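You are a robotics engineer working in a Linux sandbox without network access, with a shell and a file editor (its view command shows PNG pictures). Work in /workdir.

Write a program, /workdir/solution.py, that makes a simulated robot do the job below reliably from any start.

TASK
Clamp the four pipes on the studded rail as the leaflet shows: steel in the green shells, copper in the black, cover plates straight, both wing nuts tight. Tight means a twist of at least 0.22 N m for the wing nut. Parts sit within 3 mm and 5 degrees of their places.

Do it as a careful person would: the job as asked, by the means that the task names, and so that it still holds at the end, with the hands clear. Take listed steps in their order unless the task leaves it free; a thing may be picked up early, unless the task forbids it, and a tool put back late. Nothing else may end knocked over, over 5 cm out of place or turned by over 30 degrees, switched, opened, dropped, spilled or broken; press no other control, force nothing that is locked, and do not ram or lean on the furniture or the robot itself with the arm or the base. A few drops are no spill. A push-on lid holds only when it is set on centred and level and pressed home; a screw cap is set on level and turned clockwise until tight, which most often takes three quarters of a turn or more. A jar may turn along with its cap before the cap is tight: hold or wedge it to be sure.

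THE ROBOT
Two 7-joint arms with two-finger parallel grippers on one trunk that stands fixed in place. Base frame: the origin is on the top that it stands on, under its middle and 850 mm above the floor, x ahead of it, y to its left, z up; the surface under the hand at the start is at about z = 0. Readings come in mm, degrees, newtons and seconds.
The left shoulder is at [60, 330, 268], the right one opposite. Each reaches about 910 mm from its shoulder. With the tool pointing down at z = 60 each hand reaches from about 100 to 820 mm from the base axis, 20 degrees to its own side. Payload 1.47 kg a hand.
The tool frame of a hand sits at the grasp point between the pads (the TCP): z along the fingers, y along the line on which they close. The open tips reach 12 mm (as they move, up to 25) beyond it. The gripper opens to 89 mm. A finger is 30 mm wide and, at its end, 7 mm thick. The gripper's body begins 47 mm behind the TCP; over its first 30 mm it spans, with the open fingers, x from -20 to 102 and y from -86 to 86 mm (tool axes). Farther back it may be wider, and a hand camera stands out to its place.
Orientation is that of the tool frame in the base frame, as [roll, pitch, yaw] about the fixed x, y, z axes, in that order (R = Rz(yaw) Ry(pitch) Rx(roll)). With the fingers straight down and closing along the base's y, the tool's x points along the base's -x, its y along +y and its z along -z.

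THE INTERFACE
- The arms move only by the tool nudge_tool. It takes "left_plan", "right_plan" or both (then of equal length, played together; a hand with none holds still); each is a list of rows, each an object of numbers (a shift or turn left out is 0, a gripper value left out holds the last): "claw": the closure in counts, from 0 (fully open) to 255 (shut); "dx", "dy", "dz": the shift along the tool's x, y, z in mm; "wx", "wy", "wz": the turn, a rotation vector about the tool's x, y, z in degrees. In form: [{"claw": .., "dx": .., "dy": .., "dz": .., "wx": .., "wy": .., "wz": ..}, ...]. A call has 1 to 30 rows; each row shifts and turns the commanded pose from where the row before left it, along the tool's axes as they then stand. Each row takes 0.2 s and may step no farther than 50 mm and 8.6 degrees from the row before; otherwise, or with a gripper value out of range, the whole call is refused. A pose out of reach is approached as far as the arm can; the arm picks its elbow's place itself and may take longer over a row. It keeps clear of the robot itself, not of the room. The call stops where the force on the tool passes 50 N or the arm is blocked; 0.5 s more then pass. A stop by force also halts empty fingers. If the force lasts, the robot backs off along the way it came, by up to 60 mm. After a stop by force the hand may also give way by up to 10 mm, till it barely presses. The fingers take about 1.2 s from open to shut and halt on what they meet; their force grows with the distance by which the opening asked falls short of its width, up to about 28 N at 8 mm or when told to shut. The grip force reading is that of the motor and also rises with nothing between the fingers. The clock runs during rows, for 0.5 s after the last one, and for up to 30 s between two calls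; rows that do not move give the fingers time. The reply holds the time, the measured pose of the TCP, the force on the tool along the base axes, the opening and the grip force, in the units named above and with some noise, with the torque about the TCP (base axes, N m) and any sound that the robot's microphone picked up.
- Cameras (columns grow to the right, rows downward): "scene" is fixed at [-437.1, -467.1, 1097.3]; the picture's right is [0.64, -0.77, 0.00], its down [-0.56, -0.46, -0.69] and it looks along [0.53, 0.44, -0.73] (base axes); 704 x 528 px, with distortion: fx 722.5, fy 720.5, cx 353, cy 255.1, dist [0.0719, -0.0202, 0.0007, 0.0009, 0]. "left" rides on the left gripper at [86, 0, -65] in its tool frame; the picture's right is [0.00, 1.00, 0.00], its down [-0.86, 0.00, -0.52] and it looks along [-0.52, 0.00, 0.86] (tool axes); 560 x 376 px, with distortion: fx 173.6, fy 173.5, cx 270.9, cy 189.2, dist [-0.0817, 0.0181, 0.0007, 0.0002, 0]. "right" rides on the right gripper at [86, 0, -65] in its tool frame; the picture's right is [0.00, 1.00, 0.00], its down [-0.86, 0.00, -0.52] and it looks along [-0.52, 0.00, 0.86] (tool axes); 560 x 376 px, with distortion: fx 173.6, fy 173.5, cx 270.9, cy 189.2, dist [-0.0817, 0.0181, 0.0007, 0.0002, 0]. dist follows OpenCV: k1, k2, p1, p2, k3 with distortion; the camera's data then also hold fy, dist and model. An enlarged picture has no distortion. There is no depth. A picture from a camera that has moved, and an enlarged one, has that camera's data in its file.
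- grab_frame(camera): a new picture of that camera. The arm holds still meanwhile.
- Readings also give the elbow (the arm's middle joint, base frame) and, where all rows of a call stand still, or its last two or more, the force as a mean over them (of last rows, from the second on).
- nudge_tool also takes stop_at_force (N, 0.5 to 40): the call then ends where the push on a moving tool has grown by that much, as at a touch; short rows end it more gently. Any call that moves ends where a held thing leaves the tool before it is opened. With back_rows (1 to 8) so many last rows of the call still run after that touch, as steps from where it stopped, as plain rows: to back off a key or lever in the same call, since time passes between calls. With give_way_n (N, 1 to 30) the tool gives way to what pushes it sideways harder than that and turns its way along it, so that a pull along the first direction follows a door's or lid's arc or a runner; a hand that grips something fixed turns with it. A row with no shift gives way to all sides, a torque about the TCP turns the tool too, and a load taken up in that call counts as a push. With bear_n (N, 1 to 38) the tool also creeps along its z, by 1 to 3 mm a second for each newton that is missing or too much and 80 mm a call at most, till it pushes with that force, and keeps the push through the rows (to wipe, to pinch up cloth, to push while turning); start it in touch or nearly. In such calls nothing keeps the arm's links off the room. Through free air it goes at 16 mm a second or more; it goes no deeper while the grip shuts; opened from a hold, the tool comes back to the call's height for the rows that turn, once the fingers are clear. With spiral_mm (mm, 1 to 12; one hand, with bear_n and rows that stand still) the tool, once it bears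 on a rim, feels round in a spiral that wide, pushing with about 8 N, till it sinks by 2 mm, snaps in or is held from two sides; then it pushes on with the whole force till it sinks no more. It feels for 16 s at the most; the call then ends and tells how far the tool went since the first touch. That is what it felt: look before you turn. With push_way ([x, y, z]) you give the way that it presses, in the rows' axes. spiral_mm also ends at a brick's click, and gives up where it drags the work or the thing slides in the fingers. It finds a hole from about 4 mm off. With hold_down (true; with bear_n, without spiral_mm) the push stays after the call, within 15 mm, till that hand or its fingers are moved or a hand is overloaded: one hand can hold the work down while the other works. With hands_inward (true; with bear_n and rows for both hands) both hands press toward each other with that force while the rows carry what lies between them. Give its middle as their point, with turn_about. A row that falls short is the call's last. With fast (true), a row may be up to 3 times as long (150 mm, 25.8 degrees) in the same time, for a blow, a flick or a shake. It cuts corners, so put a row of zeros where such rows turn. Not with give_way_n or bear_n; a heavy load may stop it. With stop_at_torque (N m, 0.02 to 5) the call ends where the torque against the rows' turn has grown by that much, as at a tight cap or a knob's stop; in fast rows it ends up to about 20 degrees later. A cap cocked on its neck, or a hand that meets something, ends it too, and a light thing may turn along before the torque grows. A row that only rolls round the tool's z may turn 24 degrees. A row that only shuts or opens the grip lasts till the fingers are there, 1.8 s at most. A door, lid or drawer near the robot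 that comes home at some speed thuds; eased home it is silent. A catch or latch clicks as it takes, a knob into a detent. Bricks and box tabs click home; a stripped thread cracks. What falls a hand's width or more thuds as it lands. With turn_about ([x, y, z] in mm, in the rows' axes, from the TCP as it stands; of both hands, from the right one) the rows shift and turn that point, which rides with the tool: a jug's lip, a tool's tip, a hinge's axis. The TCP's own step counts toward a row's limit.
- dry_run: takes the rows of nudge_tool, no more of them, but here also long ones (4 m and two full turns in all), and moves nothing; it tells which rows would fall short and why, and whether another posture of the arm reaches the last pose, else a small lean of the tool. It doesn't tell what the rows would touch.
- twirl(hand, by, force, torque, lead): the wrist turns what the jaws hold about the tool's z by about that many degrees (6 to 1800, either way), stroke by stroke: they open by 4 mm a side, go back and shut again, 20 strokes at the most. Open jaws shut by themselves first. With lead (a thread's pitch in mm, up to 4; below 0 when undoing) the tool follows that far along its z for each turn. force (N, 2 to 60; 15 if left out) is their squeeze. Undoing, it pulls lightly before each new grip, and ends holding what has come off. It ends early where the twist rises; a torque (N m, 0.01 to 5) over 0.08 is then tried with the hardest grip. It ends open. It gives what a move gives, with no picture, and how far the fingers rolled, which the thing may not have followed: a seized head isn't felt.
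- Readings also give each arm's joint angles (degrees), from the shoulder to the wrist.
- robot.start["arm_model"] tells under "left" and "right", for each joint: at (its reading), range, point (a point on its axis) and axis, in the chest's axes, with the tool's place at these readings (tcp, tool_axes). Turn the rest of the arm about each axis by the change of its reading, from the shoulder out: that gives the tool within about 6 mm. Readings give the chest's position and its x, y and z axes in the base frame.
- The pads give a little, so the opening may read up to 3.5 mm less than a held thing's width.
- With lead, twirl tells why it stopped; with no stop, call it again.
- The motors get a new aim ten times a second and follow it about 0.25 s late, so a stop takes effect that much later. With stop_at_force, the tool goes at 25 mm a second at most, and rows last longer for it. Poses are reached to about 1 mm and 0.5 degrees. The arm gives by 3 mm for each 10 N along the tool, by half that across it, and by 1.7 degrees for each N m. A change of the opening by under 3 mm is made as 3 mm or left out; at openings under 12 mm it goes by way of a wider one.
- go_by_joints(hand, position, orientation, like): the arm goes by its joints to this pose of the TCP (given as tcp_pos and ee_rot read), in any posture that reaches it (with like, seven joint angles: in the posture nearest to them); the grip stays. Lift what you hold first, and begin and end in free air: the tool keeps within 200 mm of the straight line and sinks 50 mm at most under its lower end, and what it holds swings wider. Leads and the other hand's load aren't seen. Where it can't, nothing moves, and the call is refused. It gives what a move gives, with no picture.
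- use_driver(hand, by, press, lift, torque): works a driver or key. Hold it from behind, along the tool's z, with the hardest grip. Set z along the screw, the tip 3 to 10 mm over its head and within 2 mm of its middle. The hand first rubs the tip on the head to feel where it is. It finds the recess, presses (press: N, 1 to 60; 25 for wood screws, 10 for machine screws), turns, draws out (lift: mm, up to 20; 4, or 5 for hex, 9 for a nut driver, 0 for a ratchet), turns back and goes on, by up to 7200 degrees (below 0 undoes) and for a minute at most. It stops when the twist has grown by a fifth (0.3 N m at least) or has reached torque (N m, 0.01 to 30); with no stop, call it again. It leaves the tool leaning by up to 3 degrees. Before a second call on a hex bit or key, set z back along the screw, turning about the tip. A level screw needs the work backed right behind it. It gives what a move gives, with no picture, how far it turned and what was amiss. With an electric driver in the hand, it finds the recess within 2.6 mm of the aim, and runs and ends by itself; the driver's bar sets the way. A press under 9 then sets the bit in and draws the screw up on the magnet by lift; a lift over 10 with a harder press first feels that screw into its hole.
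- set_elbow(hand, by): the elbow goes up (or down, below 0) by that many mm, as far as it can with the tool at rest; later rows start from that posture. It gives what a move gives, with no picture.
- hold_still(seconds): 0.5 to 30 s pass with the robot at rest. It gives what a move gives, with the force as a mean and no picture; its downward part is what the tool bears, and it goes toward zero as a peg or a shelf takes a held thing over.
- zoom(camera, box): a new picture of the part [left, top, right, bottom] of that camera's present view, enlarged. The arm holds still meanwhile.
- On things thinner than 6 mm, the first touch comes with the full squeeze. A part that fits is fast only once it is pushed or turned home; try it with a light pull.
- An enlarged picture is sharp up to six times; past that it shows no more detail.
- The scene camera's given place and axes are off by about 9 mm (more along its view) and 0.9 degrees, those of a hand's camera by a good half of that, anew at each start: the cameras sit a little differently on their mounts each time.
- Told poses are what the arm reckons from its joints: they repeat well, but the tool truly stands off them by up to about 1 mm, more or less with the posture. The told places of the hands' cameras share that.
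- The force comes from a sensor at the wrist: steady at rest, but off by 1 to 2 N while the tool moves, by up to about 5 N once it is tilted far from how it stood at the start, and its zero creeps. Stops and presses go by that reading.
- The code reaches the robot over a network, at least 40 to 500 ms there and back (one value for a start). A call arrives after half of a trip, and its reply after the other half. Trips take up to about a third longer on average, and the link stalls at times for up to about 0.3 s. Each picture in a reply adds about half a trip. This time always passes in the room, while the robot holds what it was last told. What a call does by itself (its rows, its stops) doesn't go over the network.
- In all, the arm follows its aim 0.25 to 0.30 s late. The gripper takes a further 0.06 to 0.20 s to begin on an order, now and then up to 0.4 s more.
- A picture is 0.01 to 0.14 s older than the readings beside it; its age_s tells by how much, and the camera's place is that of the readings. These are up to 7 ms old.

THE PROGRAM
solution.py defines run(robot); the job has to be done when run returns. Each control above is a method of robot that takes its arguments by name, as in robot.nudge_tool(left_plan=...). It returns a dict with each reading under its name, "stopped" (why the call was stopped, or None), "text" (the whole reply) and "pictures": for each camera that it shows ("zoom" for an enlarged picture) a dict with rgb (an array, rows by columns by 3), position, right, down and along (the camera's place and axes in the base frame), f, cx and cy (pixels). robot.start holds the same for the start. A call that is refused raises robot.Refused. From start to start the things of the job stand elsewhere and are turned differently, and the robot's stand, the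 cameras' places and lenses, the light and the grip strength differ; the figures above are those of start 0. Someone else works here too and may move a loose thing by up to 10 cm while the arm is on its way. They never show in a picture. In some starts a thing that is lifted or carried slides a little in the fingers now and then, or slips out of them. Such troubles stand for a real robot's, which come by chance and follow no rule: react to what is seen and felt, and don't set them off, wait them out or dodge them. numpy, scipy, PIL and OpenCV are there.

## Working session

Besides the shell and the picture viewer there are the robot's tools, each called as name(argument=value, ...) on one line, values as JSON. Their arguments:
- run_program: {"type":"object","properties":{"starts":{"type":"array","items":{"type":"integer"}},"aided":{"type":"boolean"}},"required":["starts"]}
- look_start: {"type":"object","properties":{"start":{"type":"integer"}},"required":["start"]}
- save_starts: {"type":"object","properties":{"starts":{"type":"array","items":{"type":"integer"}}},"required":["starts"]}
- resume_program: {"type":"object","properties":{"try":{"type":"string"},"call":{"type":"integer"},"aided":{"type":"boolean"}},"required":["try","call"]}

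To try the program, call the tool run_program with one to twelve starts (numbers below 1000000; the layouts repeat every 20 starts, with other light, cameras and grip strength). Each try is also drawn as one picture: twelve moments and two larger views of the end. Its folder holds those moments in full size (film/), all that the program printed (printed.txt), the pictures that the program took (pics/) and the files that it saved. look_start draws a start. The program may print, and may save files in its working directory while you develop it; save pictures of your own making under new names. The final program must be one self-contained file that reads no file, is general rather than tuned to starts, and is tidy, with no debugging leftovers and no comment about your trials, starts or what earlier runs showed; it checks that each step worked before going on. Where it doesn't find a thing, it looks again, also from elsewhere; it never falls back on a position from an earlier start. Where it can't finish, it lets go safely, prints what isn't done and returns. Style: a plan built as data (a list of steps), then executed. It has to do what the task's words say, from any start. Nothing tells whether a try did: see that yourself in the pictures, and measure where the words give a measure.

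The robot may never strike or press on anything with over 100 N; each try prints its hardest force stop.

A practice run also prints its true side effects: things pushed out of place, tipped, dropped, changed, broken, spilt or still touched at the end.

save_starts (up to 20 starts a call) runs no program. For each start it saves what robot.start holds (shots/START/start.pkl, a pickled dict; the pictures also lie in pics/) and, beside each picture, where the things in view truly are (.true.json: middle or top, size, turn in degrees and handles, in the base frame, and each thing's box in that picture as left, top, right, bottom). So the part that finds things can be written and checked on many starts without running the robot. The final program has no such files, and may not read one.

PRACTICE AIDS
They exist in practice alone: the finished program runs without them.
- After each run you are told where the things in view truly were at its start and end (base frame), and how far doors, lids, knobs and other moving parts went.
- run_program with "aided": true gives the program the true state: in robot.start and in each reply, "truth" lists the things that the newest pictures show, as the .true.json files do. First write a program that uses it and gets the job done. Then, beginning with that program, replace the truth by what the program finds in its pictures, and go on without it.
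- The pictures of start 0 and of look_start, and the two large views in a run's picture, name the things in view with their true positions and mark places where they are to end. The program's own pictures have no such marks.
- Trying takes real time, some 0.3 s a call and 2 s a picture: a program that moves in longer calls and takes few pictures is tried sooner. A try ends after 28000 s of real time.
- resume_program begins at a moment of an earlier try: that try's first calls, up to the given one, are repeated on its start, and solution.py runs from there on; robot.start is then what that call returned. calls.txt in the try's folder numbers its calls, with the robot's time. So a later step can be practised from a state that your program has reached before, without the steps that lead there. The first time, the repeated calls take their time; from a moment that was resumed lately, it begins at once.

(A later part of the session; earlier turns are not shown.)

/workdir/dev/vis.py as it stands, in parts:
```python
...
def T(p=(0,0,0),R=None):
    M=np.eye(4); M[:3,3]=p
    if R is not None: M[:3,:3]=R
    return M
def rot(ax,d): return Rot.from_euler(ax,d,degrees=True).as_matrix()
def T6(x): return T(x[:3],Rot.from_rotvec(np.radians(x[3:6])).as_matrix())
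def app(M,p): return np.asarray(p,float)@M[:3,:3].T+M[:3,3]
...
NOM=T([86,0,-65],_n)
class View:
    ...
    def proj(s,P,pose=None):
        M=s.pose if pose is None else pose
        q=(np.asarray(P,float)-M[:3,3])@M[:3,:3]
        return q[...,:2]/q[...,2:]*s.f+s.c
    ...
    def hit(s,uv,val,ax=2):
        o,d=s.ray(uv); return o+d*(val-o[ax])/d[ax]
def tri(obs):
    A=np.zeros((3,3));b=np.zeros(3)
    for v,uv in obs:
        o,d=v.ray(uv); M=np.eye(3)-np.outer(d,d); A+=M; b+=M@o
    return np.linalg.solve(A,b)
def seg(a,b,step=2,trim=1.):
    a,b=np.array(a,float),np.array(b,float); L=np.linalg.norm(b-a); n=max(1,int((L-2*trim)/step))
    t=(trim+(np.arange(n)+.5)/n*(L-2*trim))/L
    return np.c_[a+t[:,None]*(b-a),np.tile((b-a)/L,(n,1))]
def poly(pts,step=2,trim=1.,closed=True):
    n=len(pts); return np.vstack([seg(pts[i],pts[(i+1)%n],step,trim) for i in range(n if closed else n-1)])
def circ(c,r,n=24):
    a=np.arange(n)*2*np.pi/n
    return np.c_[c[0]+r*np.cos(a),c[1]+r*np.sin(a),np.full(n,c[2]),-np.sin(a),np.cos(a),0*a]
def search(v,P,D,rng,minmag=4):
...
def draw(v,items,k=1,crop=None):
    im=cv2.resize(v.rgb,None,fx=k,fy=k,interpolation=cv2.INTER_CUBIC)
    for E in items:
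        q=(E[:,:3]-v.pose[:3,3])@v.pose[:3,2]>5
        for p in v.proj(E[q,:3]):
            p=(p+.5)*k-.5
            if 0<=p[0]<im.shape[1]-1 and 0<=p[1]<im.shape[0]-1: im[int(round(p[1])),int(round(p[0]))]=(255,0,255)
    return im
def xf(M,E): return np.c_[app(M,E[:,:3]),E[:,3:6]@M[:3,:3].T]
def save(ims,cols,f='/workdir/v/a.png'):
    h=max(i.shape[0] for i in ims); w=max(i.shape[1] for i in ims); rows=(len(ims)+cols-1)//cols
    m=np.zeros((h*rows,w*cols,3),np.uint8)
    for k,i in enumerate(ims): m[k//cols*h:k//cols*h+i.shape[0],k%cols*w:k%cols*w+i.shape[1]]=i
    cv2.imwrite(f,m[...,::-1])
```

View /workdir/v/a.png

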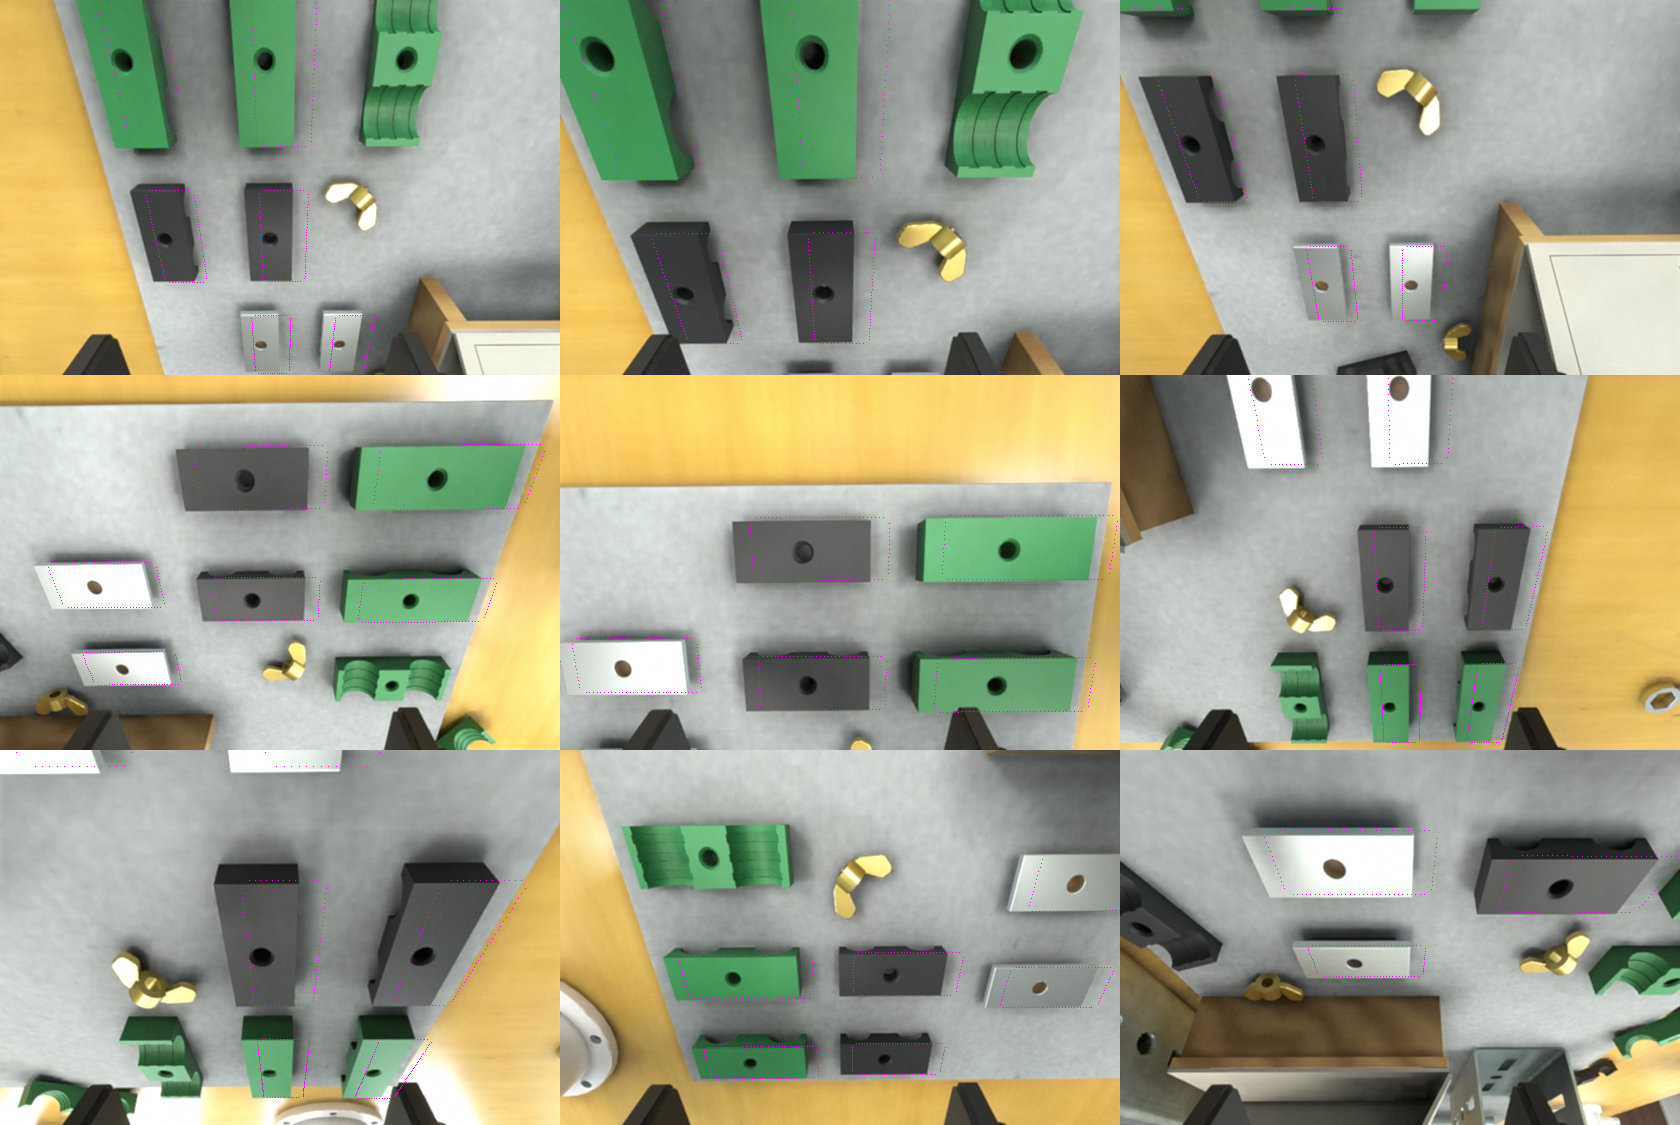

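```bash
cd /workdir; cat > dev/cal1.py <<'EOF'
import sys; sys.path.insert(0,'/workdir/dev')
from vis import *
D='/workdir/runs/005_start7/'
def top(l): return poly([[-l/2,-15,0],[l/2,-15,0],[l/2,15,0],[-l/2,15,0]],2,2)
objs=np.array([[240,-270,30,82],[240,-340,30,82],[341,-270,26.5,68],[341,-340,26.5,68],[440,-215,26,66],[440,-280,26,66]])
names=['c%d'%i for i in range(8)]+['stand1']
for mode in ['cam','tcp']:
    V=[View(D+n,mode) for n in names]
    x=np.r_[8,0,0,0,.3,0,np.zeros(6*4)]
    def model(x):
        return np.vstack([xf(T(o[:3]+d[:3],rot('z',d[3])),top(o[3])) for o,d in zip(objs,x[6:].reshape(6,4))])
    for rng in [8,6,4,3,2,2]:
        E=model(x); M=[]
        for v in V:
            v.pose=v.told@T6(x[:6]); M.append(search(v,E[:,:3],E[:,3:],rng))
        def res(x):
            E=model(x)
            return np.concatenate([(((v.proj(E[:,:3],v.told@T6(x[:6]))-q)*n).sum(1))[ok] for v,(q,n,ok) in zip(V,M)])
        r=least_squares(res,x,loss='cauchy',f_scale=rng/4); x=r.x
    print(mode,x[:6],np.median(np.abs(r.fun))); print(x[6:].reshape(6,4))
    E=model(x)
    for v in V:
        y=np.zeros(6)
        for rng in [3,2,2]:
            v.pose=v.told@T6(x[:6])@T6(y); q,n,ok=search(v,E[:,:3],E[:,3:],rng)
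            r=least_squares(lambda y:(((v.proj(E[:,:3],v.told@T6(x[:6])@T6(y))-q)*n).sum(1))[ok],y,loss='cauchy',f_scale=.4); y=r.x
        c=np.array([330,-270,25.]); d=app(v.told@T6(x[:6])@T6(y)@np.linalg.inv(v.told@T6(x[:6])),c)-c
        print(v.name[-6:],y,'shift at work',d,np.median(np.abs(r.fun)).round(2))
EOF
python3 dev/cal1.py
```

```text
cam [ 9.07 -1.69 -0.6  -0.23  0.12 -0.04] 0.24514646965917714
[[-0.35 -0.43 -0.72  0.38]
 [ 0.07 -0.49 -0.81  0.36]
 [-0.51  0.22 -0.83  0.38]
 [-0.03  0.04 -0.99  0.39]
 [-0.85  0.78 -0.86  0.5 ]
 [-0.87  0.8  -0.57  0.4 ]]
rt7/c0 [-0.63  0.45 -0.26 -0.03  0.18  0.08] shift at work [0.34 0.04 0.47] 0.12
rt7/c1 [-0.38  0.17 -0.05  0.02  0.15  0.03] shift at work [0.08 0.04 0.07] 0.09
rt7/c2 [-0.79  0.69 -0.69  0.07  0.24  0.21] shift at work [-0.06  0.23  0.64] 0.13
rt7/c3 [-0.26  0.03 -0.14 -0.06  0.09  0.04] shift at work [-0.07  0.14  0.2 ] 0.15
rt7/c4 [-0.06 -0.9   0.1  -0.26 -0.09  0.01] shift at work [ 0.32 -0.12  0.02] 0.18
rt7/c5 [-0.1   0.2   0.09  0.07  0.01  0.01] shift at work [ 0.03  0.06 -0.08] 0.12
rt7/c6 [-0.08  0.27  0.15  0.08  0.06 -0.01] shift at work [-0.15 -0.07 -0.04] 0.09
rt7/c7 [-0.78  0.15  0.    0.05  0.11  0.09] shift at work [-0.35  0.03  0.05] 0.14
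stand1 [ 0.9   0.79 -0.37  0.3  -0.25 -0.05] shift at work [-0.23 -0.27  0.13] 0.11
tcp [ 8.92 -1.77 -0.91 -0.12  0.12  0.13] 0.1757260416472948
[[-0.59 -0.23  0.22  0.29]
 [-0.25 -0.16  0.35  0.28]
 [-0.78  0.25  0.08  0.28]
 [-0.41  0.23  0.14  0.3 ]
 [-1.31  0.7  -0.01  0.4 ]
 [-1.17  0.73  0.14  0.29]]
rt7/c0 [-0.16 -0.07 -0.28 -0.06  0.09 -0.05] shift at work [0.01 0.16 0.29] 0.09
rt7/c1 [-0.24 -0.04  0.   -0.04  0.1  -0.01] shift at work [0.07 0.03 0.03] 0.09
rt7/c2 [-0.59  0.38 -0.49  0.04  0.19  0.12] shift at work [-0.07  0.14  0.41] 0.12
rt7/c3 [-0.27 -0.05 -0.1  -0.02  0.05  0.07] shift at work [ 0.06 -0.02  0.08] 0.11
rt7/c4 [ 0.09 -0.31  0.02 -0.1  -0.08 -0.03] shift at work [ 0.14 -0.02  0.03] 0.15
rt7/c5 [ 0.12  0.38  0.2   0.06 -0.04  0.01] shift at work [-0.21  0.01 -0.07] 0.13
rt7/c6 [ 0.1   0.18  0.11  0.03 -0.   -0.06] shift at work [-0.16 -0.08  0.03] 0.1
rt7/c7 [-0.38 -0.09 -0.02 -0.01 -0.    0.04] shift at work [-0.36  0.04 -0.01] 0.12
stand1 [ 0.96  0.36 -0.38  0.11 -0.33 -0.1 ] shift at work [-0.03 -0.04 -0.04] 0.14
```

```bash
cd /workdir; cat > dev/cal2.py <<'EOF'
import sys; sys.path.insert(0,'/workdir/dev')
from vis import *
D='/workdir/runs/005_start7/'
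X=NOM@T6(np.array([8.92,-1.77,-0.91,-0.12,0.12,0.13]))
def tip(g): return 59.098+np.sqrt(55**2-(g/2-9)**2)+61-150
ims=[]
for n in ['fr_openL','fr_openR','fr_shut','fr_30']:
    v=View(D+n,'tcp'); v.pose=X; g=v.gap; print(n,g,v.f)
    E=[]
    for s in (1,-1):
        z=tip(g)
        E.append(poly([[15,s*g/2,z],[15,s*(g/2+7),z],[15,s*(g/2+7),z-38],[15,s*g/2,z-38]],.6,0))
        E.append(seg([15,s*g/2,z],[-15,s*g/2,z],.6,0)); E.append(seg([-15,s*g/2,z-38],[-15,s*g/2,z],.6,0))
    v.rgb=(255*(v.rgb/255.)**.6).astype(np.uint8)
    ims.append(draw(v,E,1.5))
save(ims,2)
EOF
python3 dev/cal2.py
```

```text
fr_openL 88.8 600.4
fr_openR 88.8 598.5
fr_shut 0.0 625.0
fr_30 30.0 785.6
```

View /workdir/v/a.png

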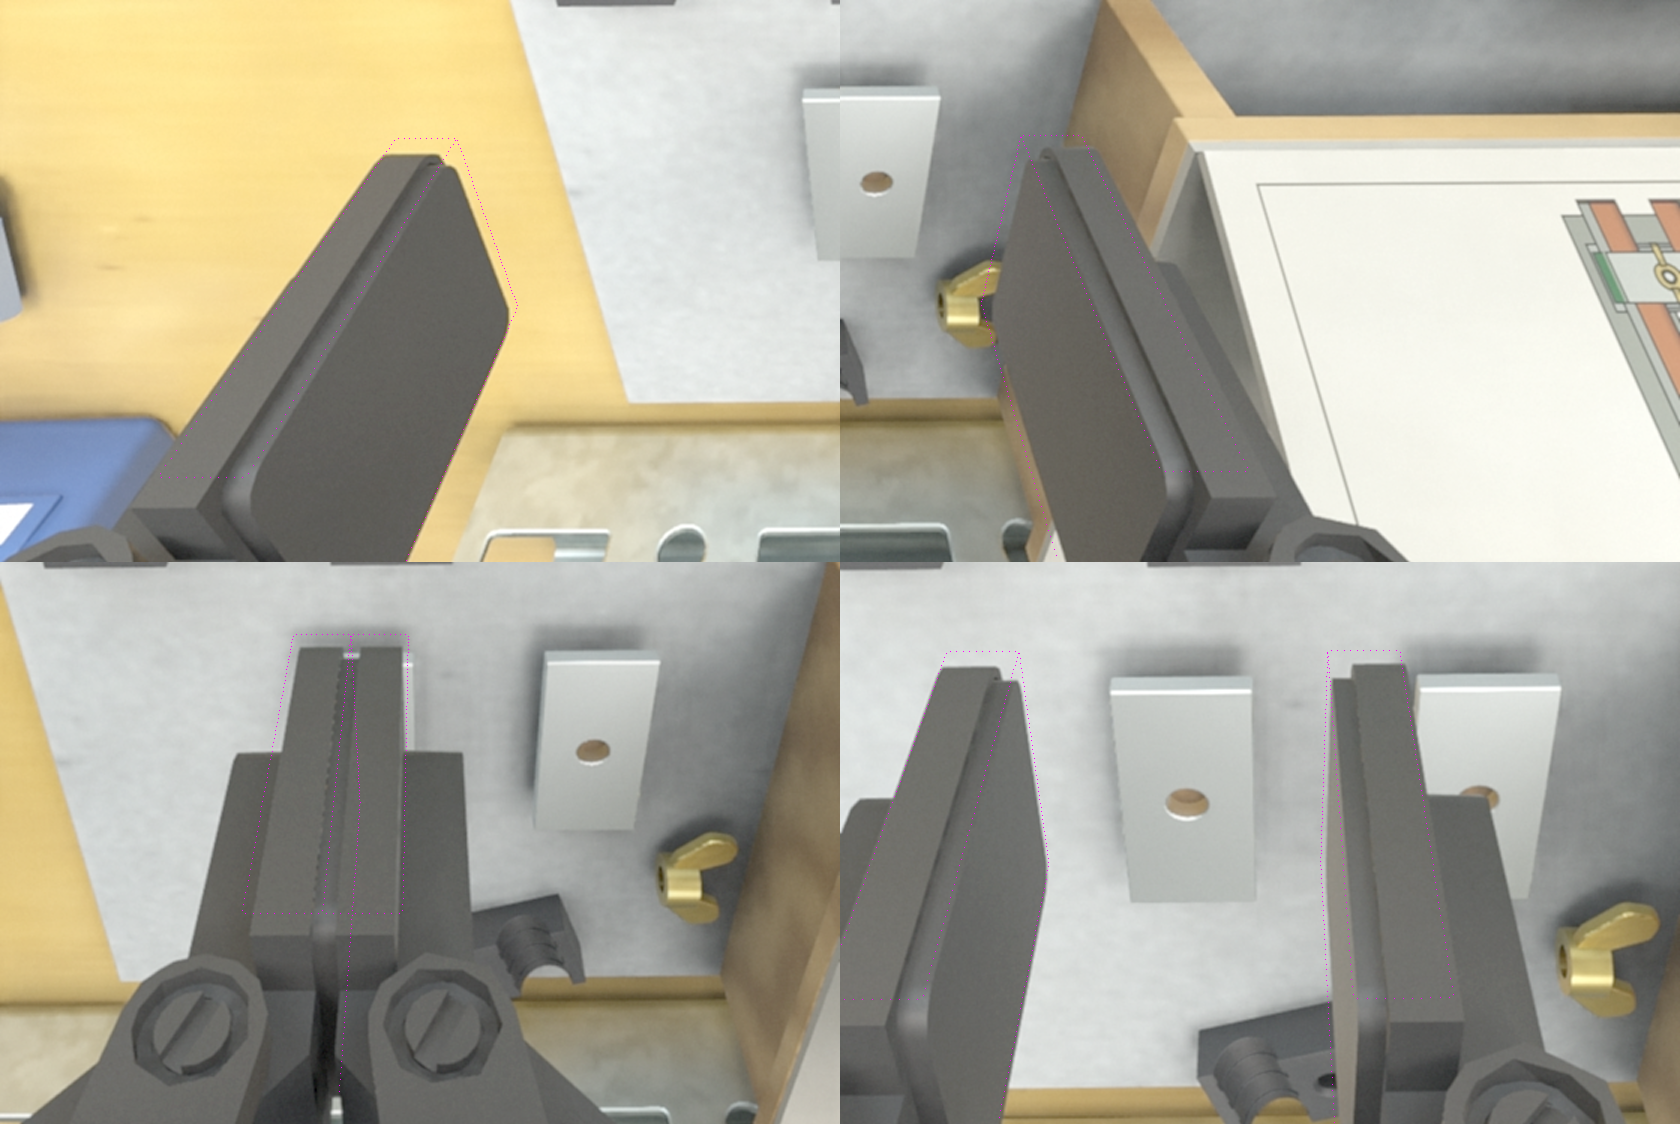

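```bash
cd /workdir; cat > dev/cal2.py <<'EOF'
import sys; sys.path.insert(0,'/workdir/dev')
from vis import *
D='/workdir/runs/005_start7/'
X=NOM@T6(np.array([8.92,-1.77,-0.91,-0.12,0.12,0.13]))
def tip(g): return np.sqrt(55**2-(g/2-9)**2)-55
def model(x,g,sides):
    xs,ys,zs,xp,yp,zp,xr,yr,zr=x; E=[]; z=tip(g)
    for s in sides:
        y=lambda d:s*(g/2+d)
        E.append(seg([xs,y(ys),z+zs-2],[xs,y(ys),z+zs-(12 if g<40 else 12)],.5,0)[:19])
        E.append(seg([xs,y(2),z+zs],[xs,y(ys-1),z+zs],.2,0)[:15])
        if g>20:
            E.append(seg([10,y(yp),z+zp],[-10,y(yp),z+zp],1,0))
            E.append(seg([xp,y(yp),z+zp-4],[xp,y(yp),z+zp-22],1,0)[:17])
        if g<40:
            E.append(seg([xr,y(yr),z+zr-2],[xr,y(yr),z+zr-16],1,0)[:13])
            E.append(seg([xr,y(yr-1),z+zr],[xr,y(yr-4),z+zr],.3,0)[:9])
    return np.vstack(E)
V=[View(D+n,'tcp') for n in ['fr_openL','fr_openR','fr_shut','fr_30']]
S=[(-1,),(1,),(1,-1),(1,-1)]
x=np.array([15,6.5,23,-15,0,22,7,13,12.])
for rng in [10,6,4,3,2]:
    M=[]
    for v,s in zip(V,S):
        v.pose=X; E=model(x,v.gap,s); M.append(search(v,E[:,:3],E[:,3:],rng,8))
    res=lambda x:np.concatenate([((v.proj(model(x,v.gap,s)[:,:3])-q)*n).sum(1)[ok] for v,s,(q,n,ok) in zip(V,S,M)])
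    r=least_squares(res,x,loss='cauchy',f_scale=rng/4); x=r.x; print(x,np.median(np.abs(r.fun)),len(r.fun))
ims=[]
for v,s in zip(V,S):
    v.rgb=(255*(v.rgb/255.)**.6).astype(np.uint8)
    ims.append(draw(v,[model(x,v.gap,s)],1.2))
save(ims,2)
EOF
python3 dev/cal2.py
```

```text
[ 16.03   6.67  21.63 -16.04   0.34  23.75   5.15  13.5   15.44] 0.5355014026954295 382
[ 16.03   6.64  21.61 -16.12   0.39  23.8    5.11  13.5   15.54] 0.44001831658700385 381
[ 15.99   6.63  21.65 -16.15   0.41  23.84   5.1   13.5   15.53] 0.3094960241542566 332
[ 15.99   6.63  21.65 -16.18   0.42  23.85   5.09  13.5   15.5 ] 0.3008424413588463 318
[ 15.96   6.65  21.67 -16.22   0.46  23.9    5.09  13.5   15.5 ] 0.25004873053494286 279
```

View /workdir/v/a.png

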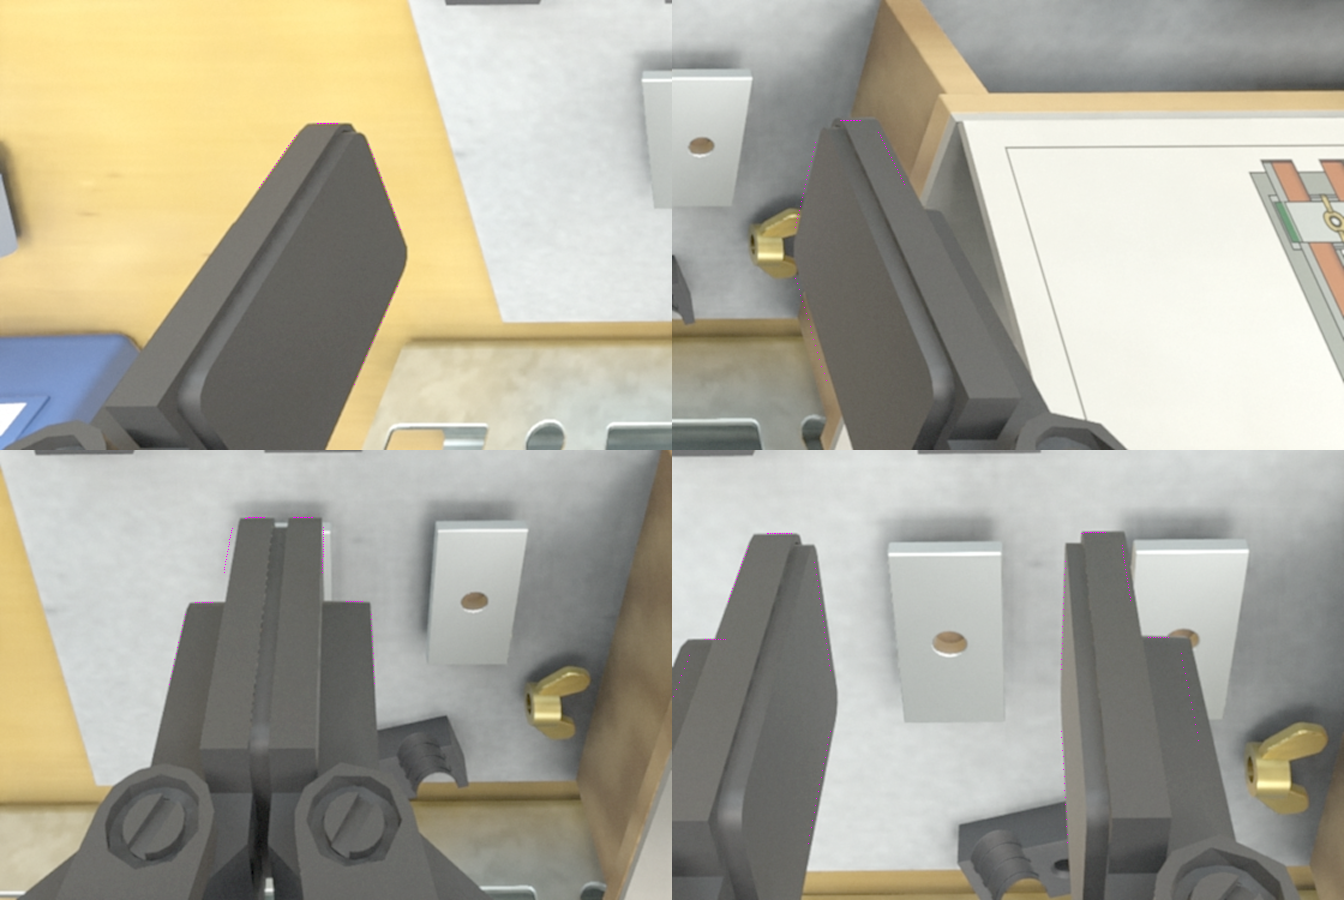

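```bash
cd /workdir; cat > dev/geo1.py <<'EOF'
import sys; sys.path.insert(0,'/workdir/dev')
from vis import *
D='/workdir/runs/005_start7/'
XR=T6(np.array([8.92,-1.77,-0.91,-0.12,0.12,0.13]))
def V(n):
    v=View(D+n,'tcp'); v.pose=v.told@(XR if v.hand=='right' else XL); return v
def tip(g): return np.sqrt(55**2-(g/2-9)**2)-55
def fing(g,sides):
    xs,ys,zs,xp,yp,zp=16,6.63,21.65,-16.15,.4,23.85; E=[]; z=tip(g)
    for s in sides:
        y=lambda d:s*(g/2+d)
        E+=[seg([xs,y(ys),z+zs-2],[xs,y(ys),z+zs-25],.5,0),seg([xs,y(2),z+zs],[xs,y(ys-1),z+zs],.2,0),seg([10,y(yp),z+zp],[-10,y(yp),z+zp],1,0),seg([xp,y(yp),z+zp-4],[xp,y(yp),z+zp-22],1,0)]
    return np.vstack(E)
v=View(D+'pipes0','tcp'); E=fing(88.8,(1,-1)); x=np.zeros(3)
for rng in [14,10,6,3,2]:
    v.pose=NOM@T(x); q,n,ok=search(v,E[:,:3],E[:,3:],rng,20)
    r=least_squares(lambda x:((v.proj(E[:,:3],NOM@T(x))-q)*n).sum(1)[ok],x,loss='cauchy',f_scale=rng/4); x=r.x
XL=T(x)
if __name__=='__main__':
    print('left',x,np.median(np.abs(r.fun)))
    v=V('stand1'); a=v.hit((80,246),12); b=v.hit((319,246),12); print('stand foot',a,b)
    for uv in [(50,307),(327,307),(48,318),(328,320)]: print(v.hit(uv,a[1],1))
    v=V('rail1'); a=v.hit((1331-1120,598-376),12); print('rail foot',a,v.hit((1502-1120,597-376),12))
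    print('board',V('c3').hit((553,401-375),12),V('c2').hit((120,350),12))
    v=V('rail2')
    for uv in [(281,1277-1128),(161,1279-1128),(400,1278-1128),(107,1195-1128),(191,1195-1128),(370,1195-1128),(453,1195-1128),(206,1351-1128),(355,1351-1128)]: print('top',v.hit(uv,112),v.hit(uv,115))
    w=V('rail4')
    print('stud tip',tri([(v,(107,1362-1128)),(w,(1224-1120,1447-1128))]),tri([(v,(454,1362-1128)),(w,(1586-1120,1446-1128))]))
    print('hole',tri([(v,(281,1277-1128)),(w,(1404-1120,1284-1128)),(V('rail3'),(624-560,1316-1128))]))
    print('plate corner',tri([(v,(370,1195-1128)),(w,(1514-1120,1207-1128)),(V('rail3'),(759-560,1165-1128))]))
    print('lip',tri([(v,(370,1226-1128)),(w,(1517-1120,1238-1128)),(V('rail3'),(766-560,1220-1128))]))
    save([V(n).rgb for n in ['rail5','stand0','rail0','pipes0','pipes1']]+[cv2.resize(pickle.load(open(D+'grip0.pkl','rb'))['rgb'],(500,375))],3)
EOF
python3 dev/geo1.py
```

```text
left [-1.05 -3.75 12.01] 0.2527222202316858
stand foot [ 568.06 -153.32   12.  ] [ 380.42 -153.51   12.  ]
[ 574.   -153.32   62.52]
[ 377.69 -153.32   62.67]
[ 572.58 -153.32   70.61]
[ 377.67 -153.32   72.25]
rail foot [334.81 -47.96  12.  ] [230.59 -47.84  12.  ]
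board [ 180.32 -374.57   12.  ] [ 519.97 -365.92   12.  ]
top [285.53  50.12 112.  ] [284.41  50.13 115.  ]
top [286.64 -13.3  112.  ] [285.5  -12.39 115.  ]
top [286.09 112.92 112.  ] [284.95 112.04 115.  ]
top [244.51 -32.7  112.  ] [243.97 -31.51 115.  ]
top [244.51   7.32 112.  ] [243.97   7.94 115.  ]
top [244.51  92.58 112.  ] [243.97  91.99 115.  ]
top [244.51 132.12 112.  ] [243.97 130.96 115.  ]
top [330.86   6.3  112.  ] [329.08   6.94 115.  ]
top [330.86  93.19 112.  ] [329.08  92.59 115.  ]
stud tip [285.7  -11.77 195.95] [286.53 112.78 194.6 ]
hole [286.09  50.   111.78]
plate corner [243.98  92.12 114.8 ]
lip [256.95  93.97 117.67]
```

View /workdir/v/a.png

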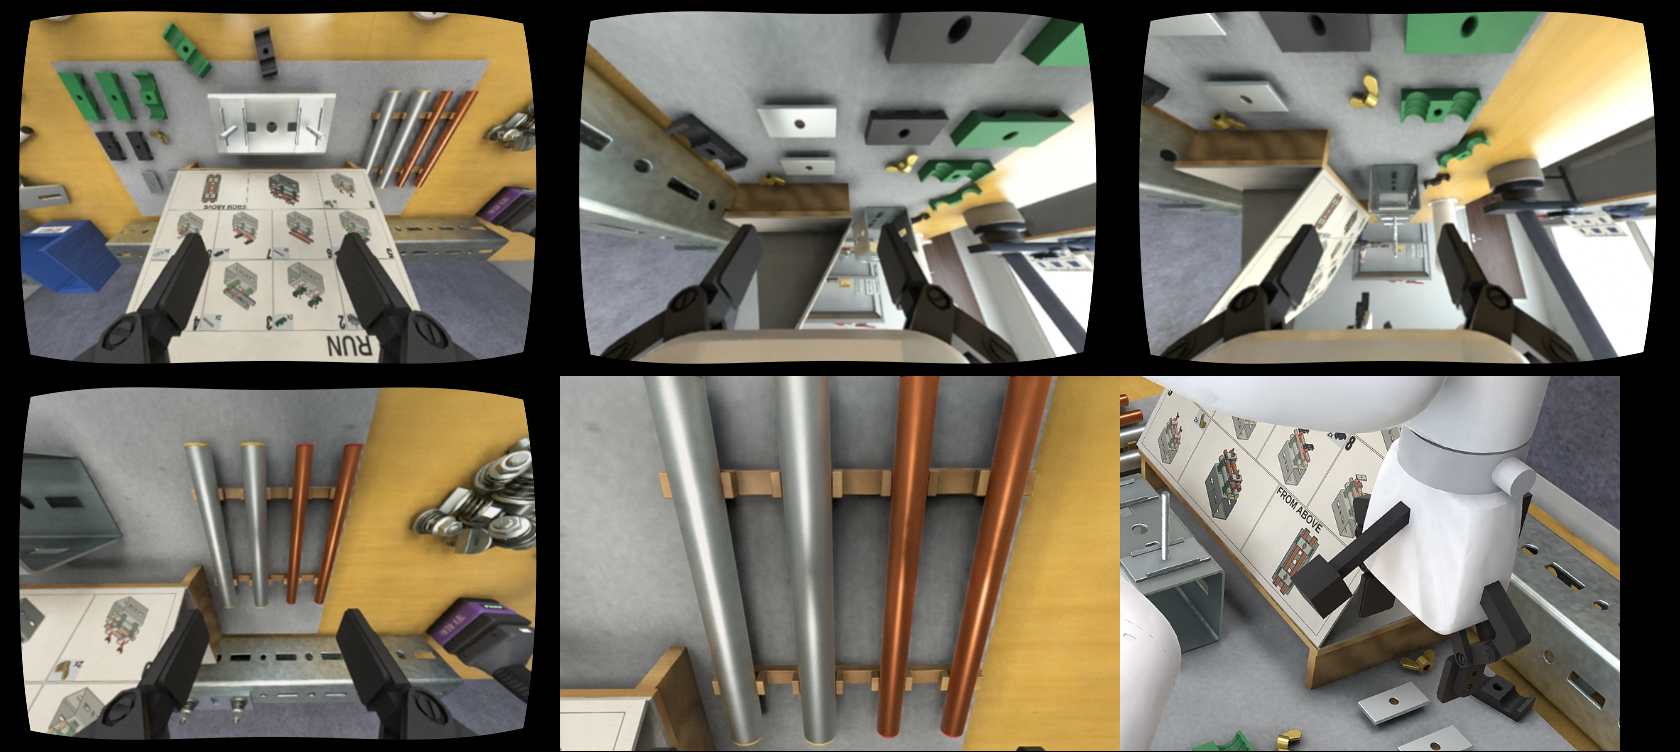

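```bash
cd /workdir; cat > dev/geo2.py <<'EOF'
from geo1 import *
def box(lo,hi,step=3):
    (a,b,c),(d,e,f)=lo,hi
    return np.vstack([poly([[a,b,z],[d,b,z],[d,e,z],[a,e,z]],step,0) for z in (c,f)]+[seg([x,y,c],[x,y,f],step,0) for x in(a,d) for y in(b,e)])
v=V('rail5')
for uv in [(176,169),(368,169)]: print(v.hit(uv,72))
print(v.hit((53,61),12),v.hit((489,59),12))
w=V('rail0'); print('leaflet side',[w.hit(uv,-155,1) for uv in [(1330-1120,168),(1280-1120,235),(1237-1120,292)]])
w=V('stand0'); print('leaflet side',[w.hit(uv,-155,1) for uv in [(851-560,221),(803-560,328)]])
print('long rail',w.hit((722-560,188),0),w.hit((580-560,55),0))
s=pickle.load(open('/workdir/shots/7/start.pkl','rb'))
for k in (1,10,5):
    s=pickle.load(open(f'/workdir/shots/{k}/start.pkl','rb')); pickle.dump(s['pictures']['scene'],open(f'/tmp/s{k}.pkl','wb'))
def world(o):
    E=[box([180,-375,0],[570,475,12],6),box([235,-50,12],[335,150,112]),box([378,-154,62],[572,254,72],5),box([380,-153,12],[570,-141,62],5),
       poly([[382,-154,72],[382,254,72],[522,254,316],[522,-154,316]],5),box([590,-400,0],[690,500,100],6)]
    E=[xf(T(o),e) for e in E]
    E+=[circ([0,0,0],50,60),circ([0,0,50],50,60),box([-100,-30,100],[70,30,115]),seg([0,0,115],[-150,0,700],5),circ([60,330,0],63,60),circ([60,-330,0],63,60)]
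    return E
ims=[draw(View('/tmp/s1'),world([-50,100,0])),draw(View('/tmp/s10'),world([0,100,0]))]
ims+=[draw(V(n),world([0,0,0]),1.3) for n in ['rail5','rail0','stand0','pole1']]
save(ims,2)
EOF
cd dev; python3 geo2.py
```

```text
[ 380.79 -168.19   72.  ]
[382.32 269.35  72.  ]
[ 181.27 -371.29   12.  ] [181.26 466.97  12.  ]
leaflet side [array([ 370.56, -155.  ,   74.56]), array([ 416.35, -155.  ,  157.6 ]), array([ 446.87, -155.  ,  212.12])]
leaflet side [array([ 380.12, -155.  ,   78.9 ]), array([ 440.43, -155.  ,  197.4 ])]
long rail [ 623.57 -113.78    0.  ] [ 599.55 -318.49    0.  ]
```

View /workdir/v/a.png

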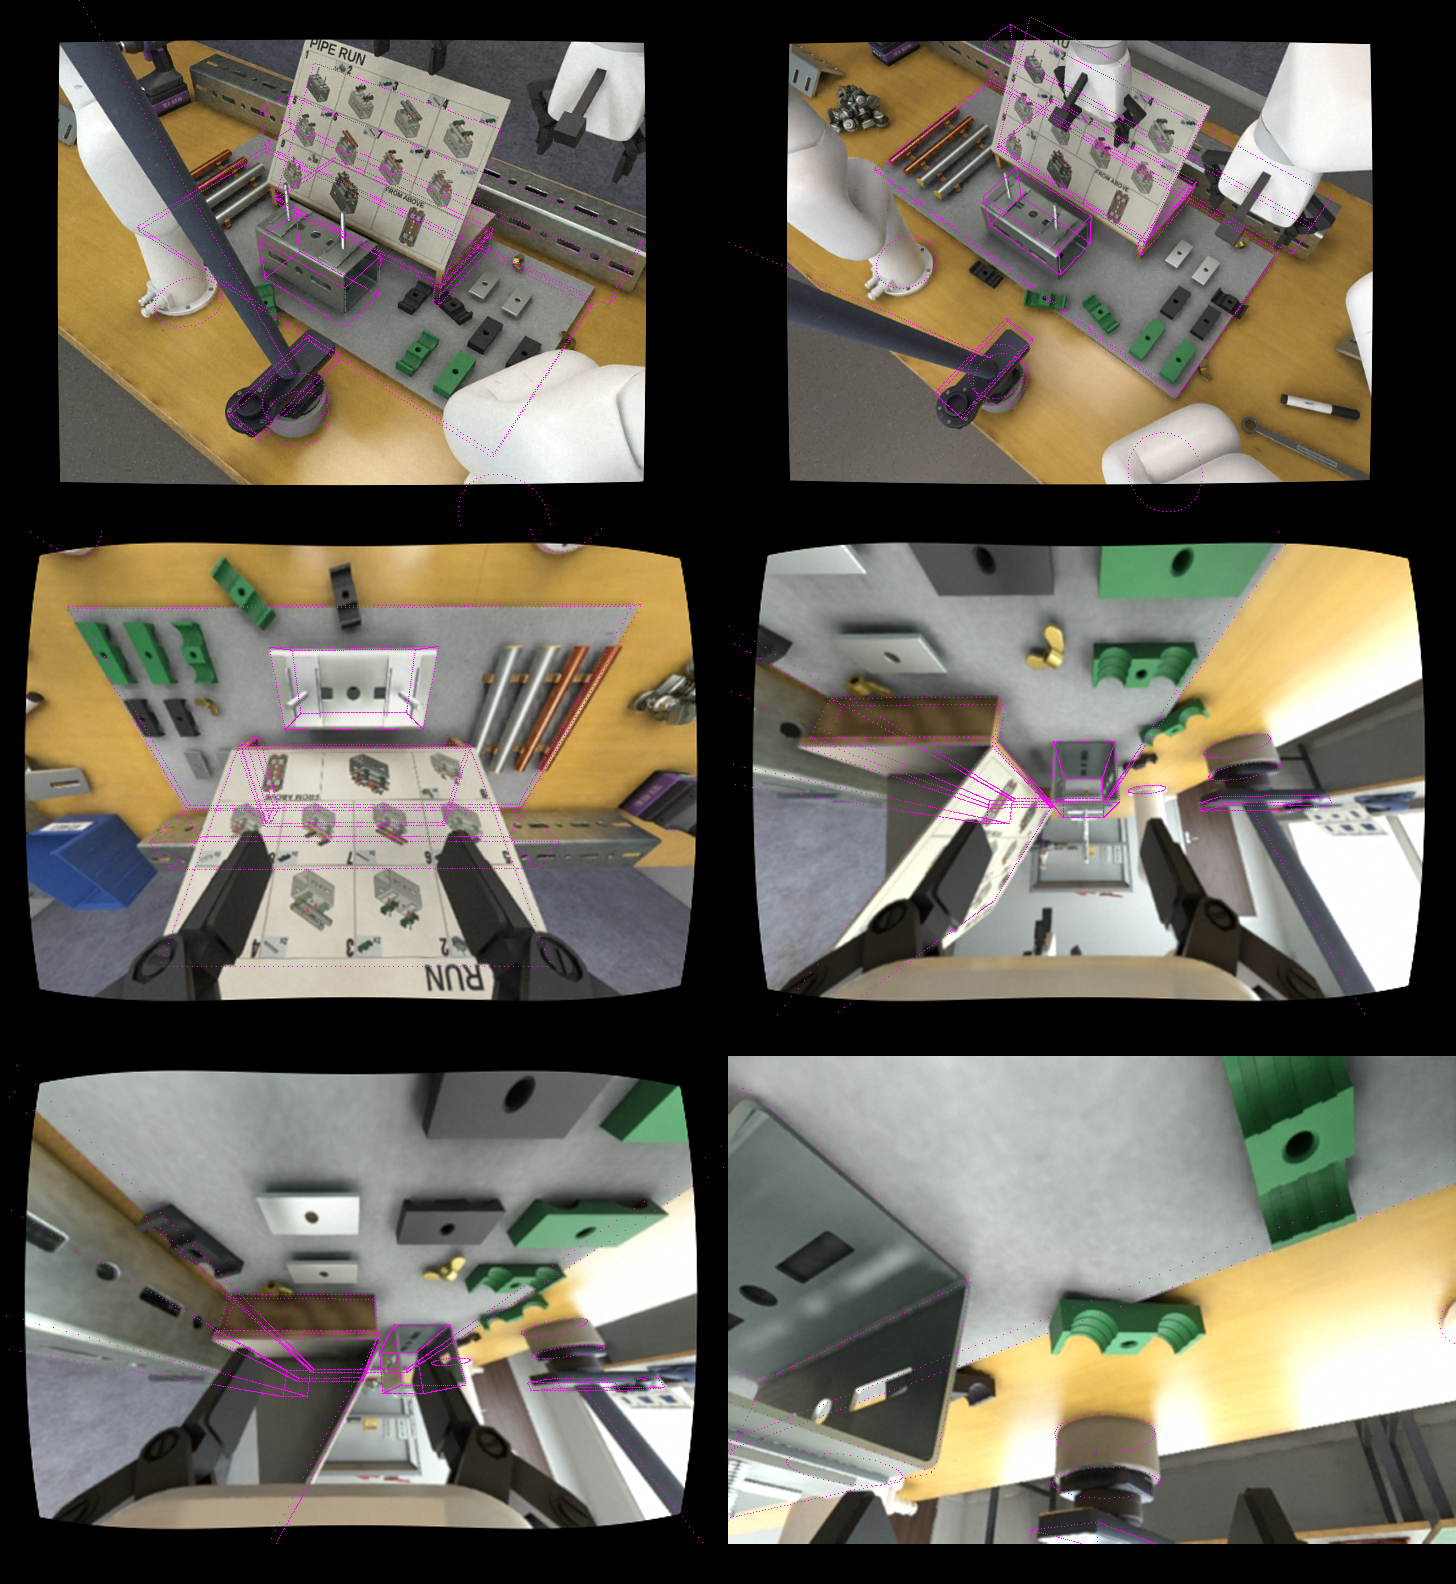

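```bash
cd /workdir/dev; cat > geo3.py <<'EOF'
from geo1 import *
from geo2 import box
def world():
    return [box([379,-165,62],[572,265,72],2),box([380,-153,12],[570,-141,62],2),box([380,241,12],[570,253,62],2),
       poly([[381,-165,73],[381,265,73],[525,265,345],[525,-165,345]],2),box([180,-375,0],[570,467,12],2)]
ims=[draw(V(n),world(),1) for n in ['c2','stand1','rail1','pipes1','c5','rail4']]
# start pictures, finger-calibrated
def startview(k,h):
    s=pickle.load(open(f'/workdir/shots/{k}/start.pkl','rb')); p=dict(s['pictures'][h]); p['hand']=h; p['reading']=s
    pickle.dump(p,open('/tmp/t.pkl','wb')); v=View('/tmp/t','tcp'); E=fing(88.8,(1,-1)); x=np.zeros(3)
    for rng in [14,10,6,3,2]:
        v.pose=NOM@T(x); q,n,ok=search(v,E[:,:3],E[:,3:],rng,20)
        r=least_squares(lambda x:((v.proj(E[:,:3],NOM@T(x))-q)*n).sum(1)[ok],x,loss='cauchy',f_scale=rng/4); x=r.x
    v.pose=v.told@T(x); print(k,x); return v
for k,h,o in [(7,'left',[0,0,0]),(18,'left',[0,50,0]),(11,'left',[-50,100,0])]:
    ims.append(draw(startview(k,h),[xf(T(o),e) for e in world()]))
save(ims,3)
EOF
python3 geo3.py | tail -3
```

```text
7 [-1.08 -3.95 11.8 ]
18 [ 1.16  1.13 10.9 ]
11 [ -2.82   4.73 -11.98]
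```

View /workdir/v/a.png

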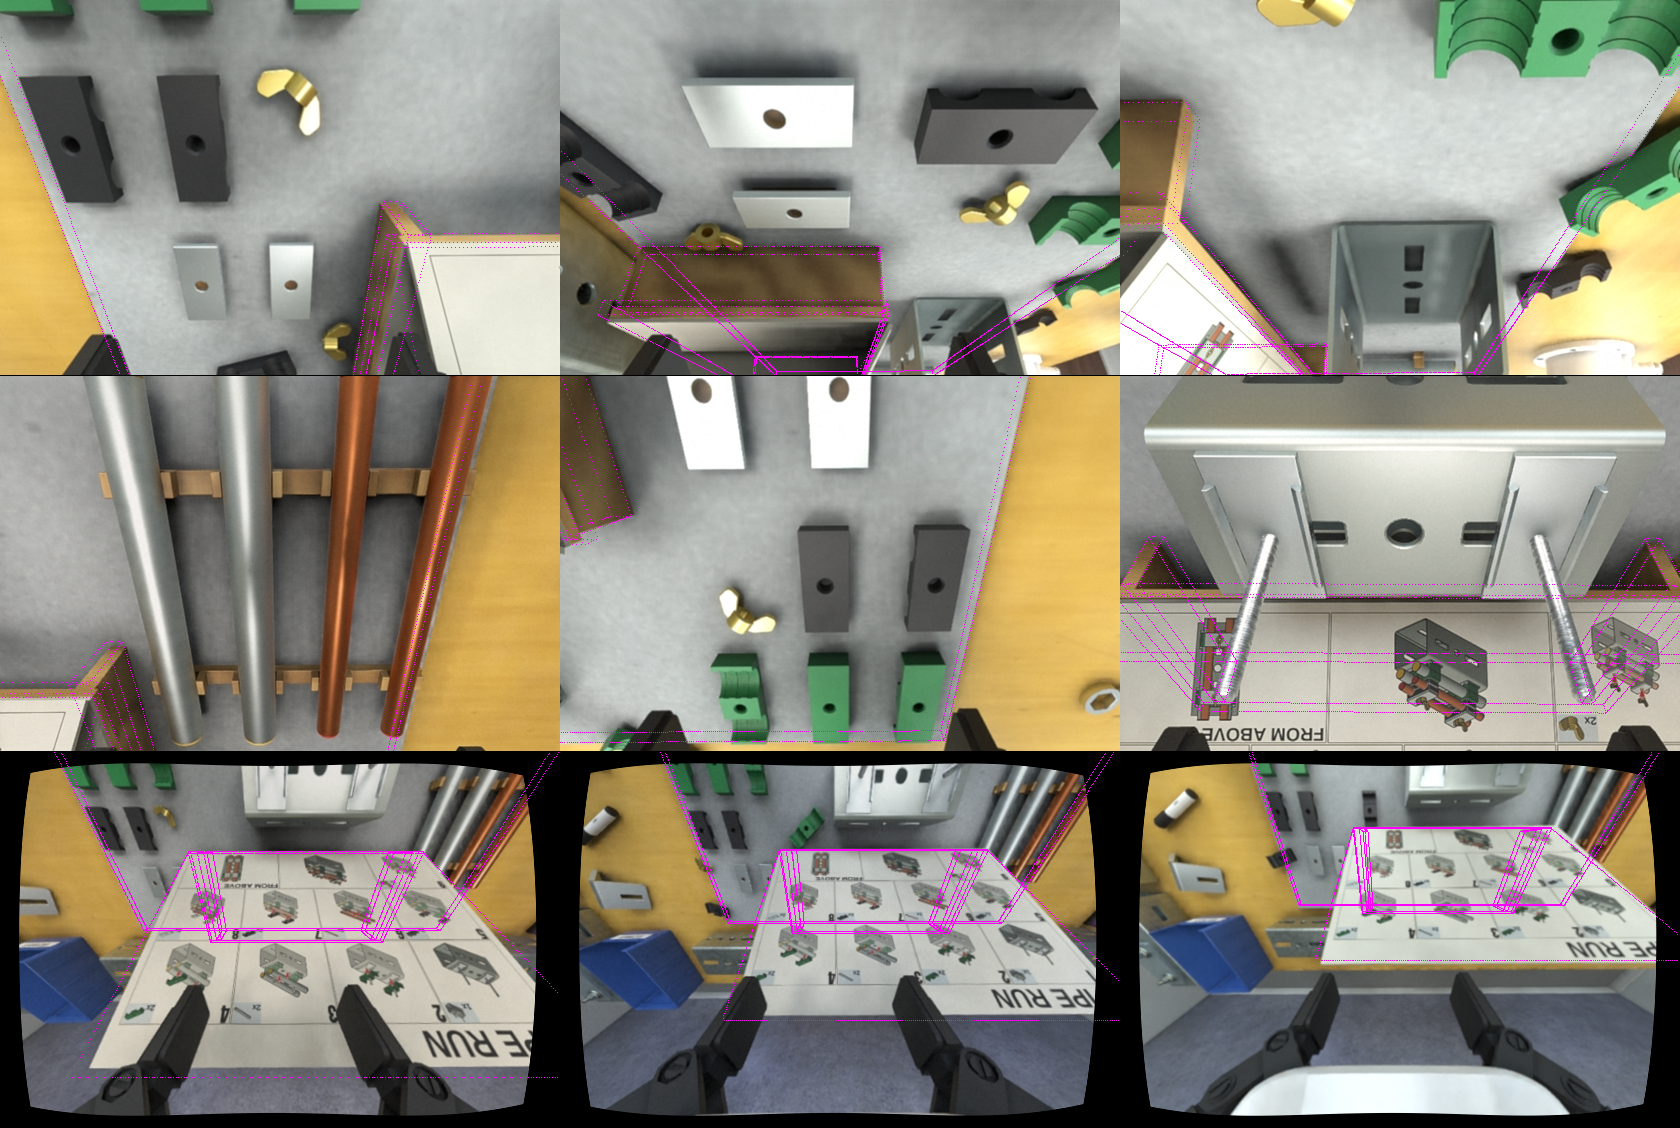

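```bash
cd /workdir/dev; cat > geo4.py <<'EOF'
from geo1 import *
def rect(v,o,ex,ey,w,h,k,grid=5):
    u,t=np.meshgrid((np.arange(w*k)+.5)/k-w/2,h/2-(np.arange(h*k)+.5)/k)
    P=np.array(o,float)+u[...,None]*np.array(ex)+t[...,None]*np.array(ey)
    q=v.proj(P).astype(np.float32); im=cv2.remap(v.rgb,q[...,0],q[...,1],cv2.INTER_CUBIC)
    im=(255*(im/255.)**.75).astype(np.uint8)
    for a in range(-w//2//grid*grid,w//2+1,grid):
        x=int((a+w/2)*k)
        if 0<=x<w*k: im[::(2 if a==0 else 5),x]=(255,0,255); cv2.putText(im,str(a),(x+1,10),0,.35,(255,0,0))
    for a in range(-h//2//grid*grid,h//2+1,grid):
        y=int((h/2-a)*k)
        if 0<=y<h*k: im[y,::(2 if a==0 else 5)]=(255,0,255); cv2.putText(im,str(a),(1,y-1),0,.35,(255,0,0))
    return im
if __name__=='__main__':
    a=np.radians(49); ex=np.array([np.cos(a),np.sin(a),0]); ey=np.array([np.sin(a),-np.cos(a),0])
    ims=[rect(V('nut0'),[318,-214,21.5],ex,ey,50,32,14),rect(V('nut1'),[318,-214,21.5],ex,ey,50,32,14),
      rect(V('sh0'),[220,-200,30],[1,0,0],[0,1,0],70,44,10),rect(V('c7'),[240,-200,30],[1,0,0],[0,1,0],100,44,7),
      rect(V('stand1'),[341,-285,19],[1,0,0],[0,0,1],80,30,9),rect(V('rail1'),[240,-215,21],[1,0,0],[0,0,1],100,30,7)]
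    save(ims,2)
EOF
python3 geo4.py | tail -1
```

```text
(no output)
```

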